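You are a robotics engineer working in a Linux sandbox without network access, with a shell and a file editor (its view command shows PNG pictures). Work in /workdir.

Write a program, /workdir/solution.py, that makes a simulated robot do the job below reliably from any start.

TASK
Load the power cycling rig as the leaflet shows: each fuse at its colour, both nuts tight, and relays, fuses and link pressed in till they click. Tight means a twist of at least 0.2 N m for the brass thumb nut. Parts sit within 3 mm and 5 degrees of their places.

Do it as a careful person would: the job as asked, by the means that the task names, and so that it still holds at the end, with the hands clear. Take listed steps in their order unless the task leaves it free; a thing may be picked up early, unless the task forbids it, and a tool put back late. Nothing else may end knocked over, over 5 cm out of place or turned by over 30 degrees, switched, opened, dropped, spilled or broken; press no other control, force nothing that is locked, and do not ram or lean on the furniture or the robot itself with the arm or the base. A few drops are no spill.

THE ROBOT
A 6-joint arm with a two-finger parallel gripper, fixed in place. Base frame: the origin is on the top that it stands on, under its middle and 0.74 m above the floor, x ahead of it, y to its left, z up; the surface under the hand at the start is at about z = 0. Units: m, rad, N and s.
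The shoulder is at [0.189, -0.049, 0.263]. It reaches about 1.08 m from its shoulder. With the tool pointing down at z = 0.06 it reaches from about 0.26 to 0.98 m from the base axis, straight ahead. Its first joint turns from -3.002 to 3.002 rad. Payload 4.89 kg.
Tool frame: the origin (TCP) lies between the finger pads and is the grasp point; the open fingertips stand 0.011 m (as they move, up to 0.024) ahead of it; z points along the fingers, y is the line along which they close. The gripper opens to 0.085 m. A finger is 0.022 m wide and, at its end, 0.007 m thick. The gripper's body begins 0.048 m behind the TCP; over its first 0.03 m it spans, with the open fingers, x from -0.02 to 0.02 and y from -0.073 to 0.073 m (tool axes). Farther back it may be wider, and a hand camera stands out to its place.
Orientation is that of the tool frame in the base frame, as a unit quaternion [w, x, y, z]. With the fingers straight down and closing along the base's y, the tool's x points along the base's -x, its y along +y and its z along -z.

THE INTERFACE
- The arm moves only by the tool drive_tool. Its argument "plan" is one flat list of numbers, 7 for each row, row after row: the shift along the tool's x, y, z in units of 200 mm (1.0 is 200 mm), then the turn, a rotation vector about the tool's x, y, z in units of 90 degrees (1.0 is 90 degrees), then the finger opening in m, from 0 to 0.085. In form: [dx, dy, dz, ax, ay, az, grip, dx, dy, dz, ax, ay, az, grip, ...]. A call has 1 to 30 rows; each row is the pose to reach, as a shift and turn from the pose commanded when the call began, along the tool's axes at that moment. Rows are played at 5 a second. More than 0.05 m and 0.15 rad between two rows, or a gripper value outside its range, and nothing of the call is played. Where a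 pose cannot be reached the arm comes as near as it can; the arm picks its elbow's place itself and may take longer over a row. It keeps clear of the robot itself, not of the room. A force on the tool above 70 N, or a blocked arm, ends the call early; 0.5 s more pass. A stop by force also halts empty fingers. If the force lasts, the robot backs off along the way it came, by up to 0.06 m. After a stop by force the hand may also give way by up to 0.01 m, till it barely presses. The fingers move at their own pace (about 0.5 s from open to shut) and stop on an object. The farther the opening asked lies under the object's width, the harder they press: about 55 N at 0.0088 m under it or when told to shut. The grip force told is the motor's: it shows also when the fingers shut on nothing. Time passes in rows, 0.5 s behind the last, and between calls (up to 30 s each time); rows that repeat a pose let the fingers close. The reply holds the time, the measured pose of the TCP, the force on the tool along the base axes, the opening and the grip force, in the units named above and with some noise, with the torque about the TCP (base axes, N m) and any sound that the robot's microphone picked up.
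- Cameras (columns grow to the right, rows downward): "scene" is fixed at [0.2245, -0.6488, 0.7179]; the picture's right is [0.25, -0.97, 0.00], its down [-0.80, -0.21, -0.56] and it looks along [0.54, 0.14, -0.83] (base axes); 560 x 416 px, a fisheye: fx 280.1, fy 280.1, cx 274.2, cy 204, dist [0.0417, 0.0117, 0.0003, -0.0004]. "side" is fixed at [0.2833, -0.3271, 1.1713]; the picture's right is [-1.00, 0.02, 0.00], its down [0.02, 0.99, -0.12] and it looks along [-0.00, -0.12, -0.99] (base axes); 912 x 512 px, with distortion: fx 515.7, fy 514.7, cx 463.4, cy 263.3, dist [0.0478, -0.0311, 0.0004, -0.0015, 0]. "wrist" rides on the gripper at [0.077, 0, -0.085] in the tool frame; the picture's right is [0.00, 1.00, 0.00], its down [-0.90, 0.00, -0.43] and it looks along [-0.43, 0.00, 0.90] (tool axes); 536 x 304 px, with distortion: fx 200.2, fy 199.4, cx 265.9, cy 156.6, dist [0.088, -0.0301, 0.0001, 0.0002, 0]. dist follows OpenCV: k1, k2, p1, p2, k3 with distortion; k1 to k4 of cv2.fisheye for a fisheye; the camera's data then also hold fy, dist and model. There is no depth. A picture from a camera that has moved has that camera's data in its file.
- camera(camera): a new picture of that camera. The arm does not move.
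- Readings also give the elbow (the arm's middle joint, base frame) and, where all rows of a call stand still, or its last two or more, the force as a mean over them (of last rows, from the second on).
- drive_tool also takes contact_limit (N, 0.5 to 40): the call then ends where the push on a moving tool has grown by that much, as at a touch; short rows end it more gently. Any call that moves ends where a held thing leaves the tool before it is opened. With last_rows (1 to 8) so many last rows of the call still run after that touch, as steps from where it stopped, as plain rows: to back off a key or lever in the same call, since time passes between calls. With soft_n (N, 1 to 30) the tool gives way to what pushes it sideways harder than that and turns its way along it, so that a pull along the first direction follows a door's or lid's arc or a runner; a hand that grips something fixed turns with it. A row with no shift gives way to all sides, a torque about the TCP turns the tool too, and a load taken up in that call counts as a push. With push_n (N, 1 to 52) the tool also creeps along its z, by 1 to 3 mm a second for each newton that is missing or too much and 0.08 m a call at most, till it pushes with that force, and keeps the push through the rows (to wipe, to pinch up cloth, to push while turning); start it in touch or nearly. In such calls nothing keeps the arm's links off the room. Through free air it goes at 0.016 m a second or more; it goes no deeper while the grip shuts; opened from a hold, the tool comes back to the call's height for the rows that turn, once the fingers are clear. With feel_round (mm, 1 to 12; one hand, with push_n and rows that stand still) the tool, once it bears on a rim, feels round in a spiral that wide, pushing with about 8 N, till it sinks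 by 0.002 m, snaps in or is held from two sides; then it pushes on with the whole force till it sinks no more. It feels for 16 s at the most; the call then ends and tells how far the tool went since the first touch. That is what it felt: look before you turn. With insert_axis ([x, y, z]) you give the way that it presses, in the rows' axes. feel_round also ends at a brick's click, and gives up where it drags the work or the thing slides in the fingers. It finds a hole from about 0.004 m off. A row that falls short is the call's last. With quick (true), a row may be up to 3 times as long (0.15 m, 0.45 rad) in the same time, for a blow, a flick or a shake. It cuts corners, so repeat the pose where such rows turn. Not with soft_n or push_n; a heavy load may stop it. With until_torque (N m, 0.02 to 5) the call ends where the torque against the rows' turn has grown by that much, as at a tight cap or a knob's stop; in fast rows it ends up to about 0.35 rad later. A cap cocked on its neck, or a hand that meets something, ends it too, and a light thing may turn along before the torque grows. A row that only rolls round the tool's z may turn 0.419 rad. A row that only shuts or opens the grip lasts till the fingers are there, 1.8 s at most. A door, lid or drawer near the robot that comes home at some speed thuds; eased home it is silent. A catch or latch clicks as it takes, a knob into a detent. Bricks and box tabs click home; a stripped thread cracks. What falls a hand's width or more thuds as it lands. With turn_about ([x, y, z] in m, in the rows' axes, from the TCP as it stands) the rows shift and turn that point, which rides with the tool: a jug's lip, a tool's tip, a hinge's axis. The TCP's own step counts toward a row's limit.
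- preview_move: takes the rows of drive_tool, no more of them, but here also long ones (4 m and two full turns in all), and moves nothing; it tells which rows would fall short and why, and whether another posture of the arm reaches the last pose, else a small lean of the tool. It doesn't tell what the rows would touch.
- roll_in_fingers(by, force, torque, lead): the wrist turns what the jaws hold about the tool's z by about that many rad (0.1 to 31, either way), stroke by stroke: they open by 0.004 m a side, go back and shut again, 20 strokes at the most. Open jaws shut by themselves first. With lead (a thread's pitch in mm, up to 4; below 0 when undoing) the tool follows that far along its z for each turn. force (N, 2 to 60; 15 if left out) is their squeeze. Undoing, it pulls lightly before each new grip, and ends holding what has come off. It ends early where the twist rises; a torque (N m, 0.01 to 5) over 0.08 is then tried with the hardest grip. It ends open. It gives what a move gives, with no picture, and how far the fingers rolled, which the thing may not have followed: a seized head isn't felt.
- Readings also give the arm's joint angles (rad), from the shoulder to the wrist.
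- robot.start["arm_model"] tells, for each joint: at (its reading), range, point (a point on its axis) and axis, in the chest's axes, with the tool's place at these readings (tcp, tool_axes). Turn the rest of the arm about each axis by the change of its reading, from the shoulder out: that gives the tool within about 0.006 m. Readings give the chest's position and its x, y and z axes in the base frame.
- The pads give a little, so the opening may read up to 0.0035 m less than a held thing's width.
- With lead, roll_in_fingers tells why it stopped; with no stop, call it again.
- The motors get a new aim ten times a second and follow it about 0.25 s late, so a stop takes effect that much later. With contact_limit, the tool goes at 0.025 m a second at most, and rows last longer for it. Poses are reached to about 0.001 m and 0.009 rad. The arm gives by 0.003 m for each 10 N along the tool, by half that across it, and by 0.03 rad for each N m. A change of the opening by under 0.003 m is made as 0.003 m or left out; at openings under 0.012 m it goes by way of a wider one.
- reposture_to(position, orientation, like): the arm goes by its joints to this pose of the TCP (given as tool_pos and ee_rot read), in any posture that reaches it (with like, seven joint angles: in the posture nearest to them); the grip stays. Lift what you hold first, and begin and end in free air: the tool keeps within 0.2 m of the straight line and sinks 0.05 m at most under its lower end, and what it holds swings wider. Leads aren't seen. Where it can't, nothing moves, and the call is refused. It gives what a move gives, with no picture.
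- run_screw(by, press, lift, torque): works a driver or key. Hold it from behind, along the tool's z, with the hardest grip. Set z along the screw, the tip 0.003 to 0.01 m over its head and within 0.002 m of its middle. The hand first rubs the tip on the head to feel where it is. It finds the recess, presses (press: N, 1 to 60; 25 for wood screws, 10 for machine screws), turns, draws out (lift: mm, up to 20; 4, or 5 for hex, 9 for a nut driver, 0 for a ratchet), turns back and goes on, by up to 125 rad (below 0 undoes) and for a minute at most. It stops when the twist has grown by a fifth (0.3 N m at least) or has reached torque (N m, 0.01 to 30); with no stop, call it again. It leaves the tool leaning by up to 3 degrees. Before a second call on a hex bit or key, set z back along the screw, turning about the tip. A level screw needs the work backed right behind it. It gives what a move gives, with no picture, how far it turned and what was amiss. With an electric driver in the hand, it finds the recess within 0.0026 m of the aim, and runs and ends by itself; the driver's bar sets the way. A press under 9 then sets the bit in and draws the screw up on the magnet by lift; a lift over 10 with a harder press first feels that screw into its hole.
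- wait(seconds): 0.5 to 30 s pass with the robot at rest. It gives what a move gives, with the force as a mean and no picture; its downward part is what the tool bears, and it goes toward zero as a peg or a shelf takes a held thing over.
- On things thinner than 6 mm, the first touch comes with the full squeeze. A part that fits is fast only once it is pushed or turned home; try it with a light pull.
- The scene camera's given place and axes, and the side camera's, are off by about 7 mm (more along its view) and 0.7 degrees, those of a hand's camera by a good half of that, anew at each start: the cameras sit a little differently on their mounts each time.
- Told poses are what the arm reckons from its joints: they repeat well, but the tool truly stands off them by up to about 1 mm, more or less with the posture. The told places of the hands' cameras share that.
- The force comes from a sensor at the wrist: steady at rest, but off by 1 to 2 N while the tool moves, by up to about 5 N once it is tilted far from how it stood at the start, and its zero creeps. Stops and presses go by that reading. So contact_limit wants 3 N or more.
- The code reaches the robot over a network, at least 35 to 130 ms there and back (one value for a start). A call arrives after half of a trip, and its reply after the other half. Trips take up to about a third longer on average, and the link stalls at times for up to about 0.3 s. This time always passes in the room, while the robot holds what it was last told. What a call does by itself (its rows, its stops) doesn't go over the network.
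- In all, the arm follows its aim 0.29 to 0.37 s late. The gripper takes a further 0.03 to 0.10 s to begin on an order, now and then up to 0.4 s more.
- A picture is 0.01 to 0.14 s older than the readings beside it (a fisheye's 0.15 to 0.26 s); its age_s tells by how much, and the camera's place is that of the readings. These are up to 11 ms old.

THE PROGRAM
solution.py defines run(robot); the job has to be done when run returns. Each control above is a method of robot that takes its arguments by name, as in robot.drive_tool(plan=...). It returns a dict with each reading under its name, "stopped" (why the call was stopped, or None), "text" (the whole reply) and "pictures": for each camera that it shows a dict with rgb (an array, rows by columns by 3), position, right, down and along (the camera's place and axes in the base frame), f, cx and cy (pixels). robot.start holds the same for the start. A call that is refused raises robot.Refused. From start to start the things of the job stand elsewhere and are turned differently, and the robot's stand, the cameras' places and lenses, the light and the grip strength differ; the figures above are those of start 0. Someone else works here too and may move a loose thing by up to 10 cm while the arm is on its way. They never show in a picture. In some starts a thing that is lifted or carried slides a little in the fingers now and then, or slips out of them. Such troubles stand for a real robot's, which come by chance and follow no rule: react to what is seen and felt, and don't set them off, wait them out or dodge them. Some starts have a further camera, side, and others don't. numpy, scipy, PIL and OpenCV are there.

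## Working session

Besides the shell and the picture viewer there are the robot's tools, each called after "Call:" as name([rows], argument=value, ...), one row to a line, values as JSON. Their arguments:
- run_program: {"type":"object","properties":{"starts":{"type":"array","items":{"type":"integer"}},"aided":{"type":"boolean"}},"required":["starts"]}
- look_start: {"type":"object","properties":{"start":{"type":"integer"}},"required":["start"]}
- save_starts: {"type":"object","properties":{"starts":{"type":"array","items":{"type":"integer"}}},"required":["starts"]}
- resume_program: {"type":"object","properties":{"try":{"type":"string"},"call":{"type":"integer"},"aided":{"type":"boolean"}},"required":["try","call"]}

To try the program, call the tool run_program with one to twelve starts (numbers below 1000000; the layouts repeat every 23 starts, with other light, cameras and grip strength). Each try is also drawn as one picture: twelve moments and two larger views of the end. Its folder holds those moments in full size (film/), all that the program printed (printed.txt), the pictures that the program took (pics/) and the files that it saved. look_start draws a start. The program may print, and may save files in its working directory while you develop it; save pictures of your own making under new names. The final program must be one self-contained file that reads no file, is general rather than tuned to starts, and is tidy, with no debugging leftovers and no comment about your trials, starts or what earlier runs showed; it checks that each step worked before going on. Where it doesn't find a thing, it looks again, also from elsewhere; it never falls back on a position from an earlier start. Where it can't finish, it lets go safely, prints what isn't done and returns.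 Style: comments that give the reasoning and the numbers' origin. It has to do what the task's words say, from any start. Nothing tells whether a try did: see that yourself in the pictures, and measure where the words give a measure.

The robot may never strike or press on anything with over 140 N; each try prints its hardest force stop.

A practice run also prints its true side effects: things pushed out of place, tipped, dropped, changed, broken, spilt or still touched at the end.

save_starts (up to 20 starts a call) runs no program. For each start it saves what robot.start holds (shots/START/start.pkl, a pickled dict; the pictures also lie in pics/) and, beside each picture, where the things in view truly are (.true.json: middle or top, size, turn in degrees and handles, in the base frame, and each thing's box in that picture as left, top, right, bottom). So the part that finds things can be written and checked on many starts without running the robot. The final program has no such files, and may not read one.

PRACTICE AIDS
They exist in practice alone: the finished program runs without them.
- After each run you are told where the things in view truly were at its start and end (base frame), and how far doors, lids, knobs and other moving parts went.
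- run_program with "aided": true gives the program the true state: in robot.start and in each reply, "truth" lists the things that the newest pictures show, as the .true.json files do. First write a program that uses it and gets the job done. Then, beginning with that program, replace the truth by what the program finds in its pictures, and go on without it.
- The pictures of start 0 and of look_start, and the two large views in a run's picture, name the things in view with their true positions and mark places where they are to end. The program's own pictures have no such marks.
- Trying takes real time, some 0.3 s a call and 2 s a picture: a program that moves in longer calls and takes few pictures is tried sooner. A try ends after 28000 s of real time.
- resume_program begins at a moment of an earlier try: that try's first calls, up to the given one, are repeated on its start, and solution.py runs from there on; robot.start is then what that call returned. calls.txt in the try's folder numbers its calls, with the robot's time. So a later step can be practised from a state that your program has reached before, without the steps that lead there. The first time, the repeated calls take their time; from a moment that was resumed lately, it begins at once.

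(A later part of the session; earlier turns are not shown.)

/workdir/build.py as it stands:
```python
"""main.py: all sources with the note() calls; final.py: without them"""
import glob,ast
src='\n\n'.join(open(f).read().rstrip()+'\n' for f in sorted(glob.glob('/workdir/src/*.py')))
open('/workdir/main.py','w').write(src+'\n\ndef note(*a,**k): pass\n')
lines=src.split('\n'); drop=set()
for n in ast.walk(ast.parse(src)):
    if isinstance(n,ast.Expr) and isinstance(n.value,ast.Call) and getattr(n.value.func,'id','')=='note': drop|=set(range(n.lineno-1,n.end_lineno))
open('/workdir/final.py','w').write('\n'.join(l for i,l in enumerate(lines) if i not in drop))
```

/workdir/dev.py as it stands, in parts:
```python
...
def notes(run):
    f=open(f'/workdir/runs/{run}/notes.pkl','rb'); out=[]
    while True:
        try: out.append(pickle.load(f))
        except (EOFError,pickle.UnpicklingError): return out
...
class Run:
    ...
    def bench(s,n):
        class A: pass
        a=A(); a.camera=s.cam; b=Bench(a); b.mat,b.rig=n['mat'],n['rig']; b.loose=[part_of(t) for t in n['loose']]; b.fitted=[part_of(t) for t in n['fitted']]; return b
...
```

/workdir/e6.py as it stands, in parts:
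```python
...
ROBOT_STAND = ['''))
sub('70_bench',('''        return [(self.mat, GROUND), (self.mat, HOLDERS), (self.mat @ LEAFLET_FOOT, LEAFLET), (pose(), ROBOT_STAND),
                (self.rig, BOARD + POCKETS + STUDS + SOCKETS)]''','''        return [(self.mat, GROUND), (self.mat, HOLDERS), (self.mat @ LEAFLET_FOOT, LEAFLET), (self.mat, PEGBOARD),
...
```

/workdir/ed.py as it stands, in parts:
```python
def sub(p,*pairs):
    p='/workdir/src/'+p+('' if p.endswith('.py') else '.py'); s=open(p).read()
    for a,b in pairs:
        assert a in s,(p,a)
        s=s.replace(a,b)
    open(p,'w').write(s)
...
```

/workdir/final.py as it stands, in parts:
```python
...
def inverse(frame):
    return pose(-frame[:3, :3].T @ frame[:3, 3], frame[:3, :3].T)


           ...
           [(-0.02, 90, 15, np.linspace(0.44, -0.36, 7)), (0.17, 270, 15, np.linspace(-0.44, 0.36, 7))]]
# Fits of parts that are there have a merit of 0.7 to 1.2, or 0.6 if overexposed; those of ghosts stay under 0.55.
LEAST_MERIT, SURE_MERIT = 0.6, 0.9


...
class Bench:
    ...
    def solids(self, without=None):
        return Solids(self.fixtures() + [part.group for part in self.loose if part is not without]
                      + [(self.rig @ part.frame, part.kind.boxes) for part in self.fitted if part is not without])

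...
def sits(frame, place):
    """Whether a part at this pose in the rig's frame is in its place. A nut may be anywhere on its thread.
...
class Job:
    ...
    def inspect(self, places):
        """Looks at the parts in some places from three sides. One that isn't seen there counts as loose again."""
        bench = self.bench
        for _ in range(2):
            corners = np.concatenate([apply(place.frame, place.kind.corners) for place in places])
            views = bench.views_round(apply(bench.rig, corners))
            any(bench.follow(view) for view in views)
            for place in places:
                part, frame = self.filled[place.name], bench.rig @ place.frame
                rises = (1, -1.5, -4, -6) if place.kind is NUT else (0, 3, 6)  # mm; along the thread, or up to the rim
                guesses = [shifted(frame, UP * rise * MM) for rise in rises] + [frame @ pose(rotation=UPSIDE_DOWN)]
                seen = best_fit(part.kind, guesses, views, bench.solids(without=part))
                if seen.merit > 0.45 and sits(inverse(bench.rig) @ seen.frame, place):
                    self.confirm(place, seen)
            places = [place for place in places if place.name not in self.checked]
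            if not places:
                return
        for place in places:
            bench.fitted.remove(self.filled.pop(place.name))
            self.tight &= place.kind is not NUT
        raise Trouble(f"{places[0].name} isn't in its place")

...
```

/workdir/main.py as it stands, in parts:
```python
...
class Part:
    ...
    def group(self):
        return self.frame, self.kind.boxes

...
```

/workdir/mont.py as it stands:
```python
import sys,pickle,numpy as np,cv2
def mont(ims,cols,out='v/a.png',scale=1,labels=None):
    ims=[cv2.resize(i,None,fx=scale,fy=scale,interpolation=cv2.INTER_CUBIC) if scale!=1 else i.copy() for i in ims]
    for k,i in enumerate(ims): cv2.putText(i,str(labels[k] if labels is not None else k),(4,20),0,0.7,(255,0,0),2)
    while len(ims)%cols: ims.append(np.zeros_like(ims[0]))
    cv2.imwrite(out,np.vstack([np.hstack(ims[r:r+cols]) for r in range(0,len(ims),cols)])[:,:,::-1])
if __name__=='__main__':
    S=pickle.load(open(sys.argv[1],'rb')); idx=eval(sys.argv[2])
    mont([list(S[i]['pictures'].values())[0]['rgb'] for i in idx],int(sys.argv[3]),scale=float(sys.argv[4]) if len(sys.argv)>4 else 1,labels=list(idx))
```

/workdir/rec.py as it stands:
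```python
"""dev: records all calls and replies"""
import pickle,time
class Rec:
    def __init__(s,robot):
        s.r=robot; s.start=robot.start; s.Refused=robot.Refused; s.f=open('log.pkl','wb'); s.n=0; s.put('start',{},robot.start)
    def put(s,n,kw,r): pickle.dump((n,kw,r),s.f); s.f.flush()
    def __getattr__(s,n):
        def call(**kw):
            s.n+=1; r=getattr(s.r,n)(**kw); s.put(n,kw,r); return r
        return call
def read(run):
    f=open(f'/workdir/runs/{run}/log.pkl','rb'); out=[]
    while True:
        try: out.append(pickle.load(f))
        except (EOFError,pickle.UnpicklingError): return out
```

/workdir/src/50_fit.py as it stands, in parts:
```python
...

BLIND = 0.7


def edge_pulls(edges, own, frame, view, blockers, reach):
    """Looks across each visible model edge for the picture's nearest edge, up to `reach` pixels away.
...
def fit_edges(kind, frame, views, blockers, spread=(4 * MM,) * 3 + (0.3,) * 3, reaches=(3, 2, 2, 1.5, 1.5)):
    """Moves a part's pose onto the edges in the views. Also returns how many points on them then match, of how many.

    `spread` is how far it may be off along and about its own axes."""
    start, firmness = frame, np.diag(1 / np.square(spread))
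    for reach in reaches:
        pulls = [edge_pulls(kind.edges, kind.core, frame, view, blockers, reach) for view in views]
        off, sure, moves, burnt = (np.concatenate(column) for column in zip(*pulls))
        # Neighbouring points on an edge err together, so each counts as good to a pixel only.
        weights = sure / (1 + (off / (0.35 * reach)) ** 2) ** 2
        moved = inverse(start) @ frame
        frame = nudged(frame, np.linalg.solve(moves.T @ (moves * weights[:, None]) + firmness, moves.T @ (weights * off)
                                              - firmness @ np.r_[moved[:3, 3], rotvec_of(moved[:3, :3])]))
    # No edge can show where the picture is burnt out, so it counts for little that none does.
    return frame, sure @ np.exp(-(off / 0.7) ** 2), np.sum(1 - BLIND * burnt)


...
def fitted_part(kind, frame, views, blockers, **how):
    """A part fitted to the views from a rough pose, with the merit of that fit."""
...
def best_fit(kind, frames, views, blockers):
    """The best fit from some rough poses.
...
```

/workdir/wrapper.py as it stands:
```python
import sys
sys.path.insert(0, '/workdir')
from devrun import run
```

```bash
cd /workdir && cat devrun.py | head -70; grep -h "inspect" runs/0[1-3]*/printed.txt | head -3; python3 - <<'E'
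import glob,re,collections,numpy as np
D=collections.defaultdict(list)
for f in sorted(glob.glob('/workdir/runs/0[23]*/printed.txt')):
    for l in open(f):
        m=re.search(r"inspect (.*?) (-?\d+\.\d+) \[(.*?)\] (\S+)",l)
        if m:
            k=m.group(1).split()[-1]; k='nut' if k in '12' else k
            D[k].append(float(m.group(2)))
            if float(m.group(2))<0.75: print(f[14:-12],l.strip())
for k,v in D.items(): print(k,len(v),np.percentile(v,[0,5,50,100]).round(2))
E
```

```text
"""dev: runs main with logging: notes.txt, notes.pkl, log.pkl"""
import sys,pickle,time,traceback,os
os.environ['OMP_NUM_THREADS']=os.environ['OPENBLAS_NUM_THREADS']='1'
sys.path.insert(0,'/workdir')
import numpy as np, main, cv2
from rec import Rec
cv2.setNumThreads(1)
def fmt(a):
    if isinstance(a,np.ndarray): return '['+' '.join('%.1f'%x for x in a.ravel())+']'
    if isinstance(a,(float,np.floating)): return '%.3g'%a if abs(a)<100 else '%.1f'%a
    return str(a)
def plain(x):
    if isinstance(x,main.Part): return (x.kind.name,x.frame.copy(),x.merit)
    if isinstance(x,main.View): return ('view',x.call)
    if isinstance(x,(list,tuple)): return [plain(y) for y in x]
    return x
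def start(robot):
    r=Rec(robot); job=[]; f=open('notes.txt','w'); g=open('notes.pkl','wb'); t0=time.time()
    J=main.Job.__init__
    def init(s,robot): J(s,robot); job.append(s)
    main.Job.__init__=init
    L=main.Arm.look
    def look(s): v=L(s); v.call=r.n; return v
    main.Arm.look=look
    def note(tag,*a,keep=None):
        j=job[-1]; b=j.bench
        f.write('%d t%.0f r%.0f %s %s\n'%(r.n,j.arm.reply['time'],time.time()-t0,tag,' '.join(map(fmt,a)))); f.flush()
        pickle.dump(dict(call=r.n,tag=tag,args=a,keep=plain(keep),rig=b.rig,mat=b.mat,loose=plain(b.loose),fitted=plain(b.fitted),filled=list(j.filled),held=plain(j.held),mount=j.arm.camera.mount_error,white=j.arm.camera.white,told=j.arm.camera.told,grip=j.arm.grip),g); g.flush()
    main.note=note
    return r
def run(robot):
    import json
    cfg=json.load(open('/workdir/only.json')); only=cfg.get(os.getcwd().split('start')[-1]); S=main.leaflet_steps
    main.MOST_SETBACKS=cfg.get('setbacks',main.MOST_SETBACKS); t0=time.time(); G=main.Job.go_on
    main.Job.go_on=lambda s: G(s) if time.time()-t0<cfg.get('limit',1e9) else print('TIME LIMIT')
    if only: main.leaflet_steps=lambda c:[S(c)[k] for k in only]
    r=start(robot); p=cfg.get('drops',{}).get(os.getcwd().split('start')[-1],0); rng=np.random.default_rng(int(os.getcwd().split('start')[-1])); P=main.Arm.play; PL=main.Arm.plan; drop=[]
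    def play(s,rows,**how):
        if how.get('quick') and s.grip==0 and len(rows)<24 and rng.random()<p:
            k=int(len(rows)*rng.random()**0.6); main.note('DROP',k,len(rows),rows[k][:3,3]*1000); drop[:]=[k,s.opening+0.008]; rows=list(rows)+[rows[-1]]*6
        try: P(s,rows,**how)
        finally: drop.clear()
    def plan(s,rows,st):
        out=PL(s,rows,st)
        for j in range(drop[0],min(drop[0]+3,len(rows))) if drop else (): out[7*j+6]=drop[1]
        return out
    main.Arm.play,main.Arm.plan=play,plan
    try: main.run(r)
    except Exception: print(traceback.format_exc()[-1500:])
def resumed(robot,run,call):
    """a Job in the state of the last note at or before the call"""
    import dev
    N=[n for n in dev.notes(run) if n['call']<=call]; n=N[-1]; st=dev.rec.read(run)[0][2]
    r=start(robot); now=r.start; r.start=st; job=main.Job(r); r.start=now; arm,b=job.arm,job.bench
    L=dev.rec.read(run); i=call
    while L[i][0] in('camera','preview_move'): i-=1
    arm.read(L[i][2]); arm.grip=next(l[1]['plan'][6] for l in L[i::-1] if l[0]=='drive_tool')
    arm.camera.mount_error,arm.camera.white=n['mount'],n['white']; b.rig,b.mat=n['rig'],n['mat']
    b.loose=[dev.part_of(t) for t in n['loose']]; b.fitted=[dev.part_of(t) for t in n['fitted']]; job.filled=dict(zip(n['filled'],b.fitted))
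    job.held=dev.part_of(n['held']) if n['held'] else None
    return job,n
```

```bash
cd /workdir && python3 - <<'E'
import glob,re,collections,numpy as np
D=collections.defaultdict(list)
for f in sorted(glob.glob('/workdir/runs/0[23]*/notes.txt')):
    for l in open(f):
        m=re.search(r"inspect (.*?) (-?\d+\.?\d*) \[(.*?)\] (\S+)",l)
        if m:
            k=m.group(1).split()[-1]; k='nut' if k in '12' else k
            D[k].append(float(m.group(2)))
            if float(m.group(2))<0.7: print(f[14:-10],l.strip())
for k,v in D.items(): print(k,len(v),np.percentile(v,[0,5,50,100]).round(2))
E
```

```text
021_start47 440 t544 r1415 inspect the link 0.692 [-0.2 0.3 0.7] 3.97
022_start55 384 t563 r1630 inspect channel 1's heat sink 0.659 [-0.7 -0.1 -0.7] 12.4
022_start55 384 t563 r1632 inspect channel 2's heat sink 0.675 [-0.7 2.8 -0.5] 0.17
022_start55 384 t563 r1634 inspect channel 3's heat sink 0.642 [-0.4 2.8 1.5] 1.11
022_start55 384 t563 r1636 inspect channel 4's heat sink 0.63 [-0.7 0.5 0.0] 4.31
022_start55 393 t577 r1656 inspect channel 1's heat sink 0.639 [-0.6 0.1 -0.9] 10.8
022_start55 393 t577 r1659 inspect channel 2's heat sink 0.687 [0.1 0.1 -0.8] 0.305
022_start55 393 t577 r1663 inspect channel 3's heat sink 0.628 [-0.5 -0.2 2.3] 6.09
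022_start55 448 t658 r1835 inspect channel 2's heat sink 0.673 [-0.5 0.4 0.9] 0.197
022_start55 448 t658 r1837 inspect channel 4's heat sink 0.659 [0.1 0.4 -0.5] 0.792
022_start55 514 t748 r2036 inspect channel 2's heat sink 0.665 [0.2 0.1 -0.3] 0.537
022_start55 514 t748 r2039 inspect channel 4's heat sink 0.651 [0.1 -0.1 -0.3] 0.351
022_start55 571 t831 r2260 inspect channel 2's heat sink 0.668 [-0.4 0.0 0.3] 11.3
022_start55 571 t831 r2262 inspect channel 4's heat sink 0.623 [-0.4 0.1 0.1] 4.06
022_start55 580 t844 r2286 inspect channel 2's heat sink 0.686 [0.2 -0.2 0.1] 0.401
022_start55 644 t927 r2505 inspect channel 2's heat sink 0.664 [-1.3 0.3 2.1] 15.7
022_start55 644 t927 r2509 inspect channel 4's heat sink 0.618 [0.0 0.3 -0.4] 5.65
022_start55 653 t939 r2534 inspect channel 2's heat sink 0.657 [-0.5 0.1 0.4] 2.89
022_start55 709 t1016 r2761 inspect channel 2's heat sink 0.593 [-0.4 0.3 -0.5] 8.24
022_start55 709 t1016 r2763 inspect channel 4's heat sink 0.596 [-0.6 0.2 -0.4] 10.7
022_start55 718 t1028 r2784 inspect channel 2's heat sink 0.651 [0.0 -0.0 0.5] 3.05
022_start55 718 t1028 r2787 inspect channel 4's heat sink 0.672 [-0.4 0.3 -0.6] 6.52
022_start55 783 t1113 r2980 inspect channel 2's heat sink 0.65 [-0.8 -0.1 0.1] 3.46
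022_start55 839 t1192 r3214 inspect channel 2's heat sink 0.668 [-1.0 -2.7 -0.7] 1.76
022_start55 848 t1203 r3233 inspect channel 2's heat sink 0.662 [-0.3 -0.0 0.2] 3.43
022_start55 912 t1291 r3489 inspect channel 2's heat sink 0.683 [-1.5 -0.4 -0.3] 1.73
022_start55 969 t1372 r3674 inspect channel 2's heat sink 0.673 [-1.2 -0.2 -1.1] 6.28
022_start55 978 t1381 r3690 inspect channel 2's heat sink 0.595 [-0.5 2.6 -0.3] 0.478
023_start63 943 t1430 r5419 inspect channel 4's green fuse 0.674 [-0.3 0.8 -0.1] 3.37
023_start74 569 t788 r2686 inspect nut 2 0.664 [0.6 -0.3 0.8] 3.47
027_start97 522 t749 r1760 inspect the clamp bar 0.631 [-0.1 1.0 0.3] 7.13
027_start97 531 t757 r1781 inspect the clamp bar 0.628 [-0.9 0.3 -0.3] 0.419
027_start97 600 t843 r1998 inspect nut 1 0.683 [0.1 -0.1 0.3] 1.08
027_start97 1032 t1686 r4357 inspect channel 3's red fuse 0.659 [0.1 -0.2 -0.4] 0.233
module 95 [0.85 0.93 1.09 1.19]
sink 157 [0.59 0.64 1.04 1.23]
bar 21 [0.63 0.63 0.94 1.07]
nut 74 [0.66 0.85 1.02 1.17]
relay 88 [0.74 0.77 0.94 1.12]
fuse 79 [0.66 0.8  0.98 1.17]
link 22 [0.69 0.86 1.03 1.22]
```

```bash
cd /workdir && export OMP_NUM_THREADS=1 OPENBLAS_NUM_THREADS=1; python3 - <<'E'
from ed import *
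sub('50_fit',("""BLIND = 0.7


""",""),("np.sum(1 - BLIND * burnt)","np.sum(1 - 0.7 * burnt)"))
sub('80_job',("""                seen = best_fit(part.kind, guesses, views, bench.solids(without=part))
""","""                seen = best_fit(part.kind, guesses, views, bench.solids(without=part))
                if seen.merit < CLEAR_MERIT and not sits(inverse(bench.rig) @ seen.frame, place):
                    # Such a fit can't overrule the hand, which felt the part go home, if that suits the views too.
                    seen = fitted_part(part.kind, bench.rig @ part.frame, views, bench.solids(without=part))
"""))
sub('70_bench',("""# Fits of parts that are there have a merit of 0.7 to 1.2, or 0.6 if overexposed; those of ghosts stay under 0.55.
LEAST_MERIT, SURE_MERIT = 0.6, 0.9
""","""# Fits of parts have a merit of 0.75 to 1.2 in clear pictures and down to 0.6 in glare; ghosts stay under 0.55.
LEAST_MERIT, CLEAR_MERIT, SURE_MERIT = 0.6, 0.75, 0.9
"""))
E
python3 build.py; awk 'length>120' final.py; head -12 src/50_fit.py; time python3 t82.py new 0 $(cat sub.txt) > o1.txt 2>&1; cat o1.txt
```

```text
# ---------------------------------------------------------------- fitting a part's model to pictures

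def edge_pulls(edges, own, frame, view, blockers, reach):
    """Looks across each visible model edge for the picture's nearest edge, up to `reach` pixels away.

    Returns how far off it lies (px), how sure that is (0 to 1), how the model edge moves across the picture
    with a small step of `frame`, and whether the picture is burnt out there."""
    eye = apply(inverse(frame), view.frame[:3, 3])
    sight = unit(eye - edges[:, :3])
    # The two edges of a face that is seen edge-on would blur into one.
    edges = edges[np.maximum(np.sum(sight * edges[:, 6:9], 1), np.sum(sight * edges[:, 9:12], 1)) > 0.07]
    edges = edges[~own.hide(edges[:, :3], eye) & ~blockers.hide(apply(frame, edges[:, :3]), view.frame[:3, 3])]
Still running in the background as job /tmp/bash_jobs.1000/43765eee54f5 (pid 28900).
```

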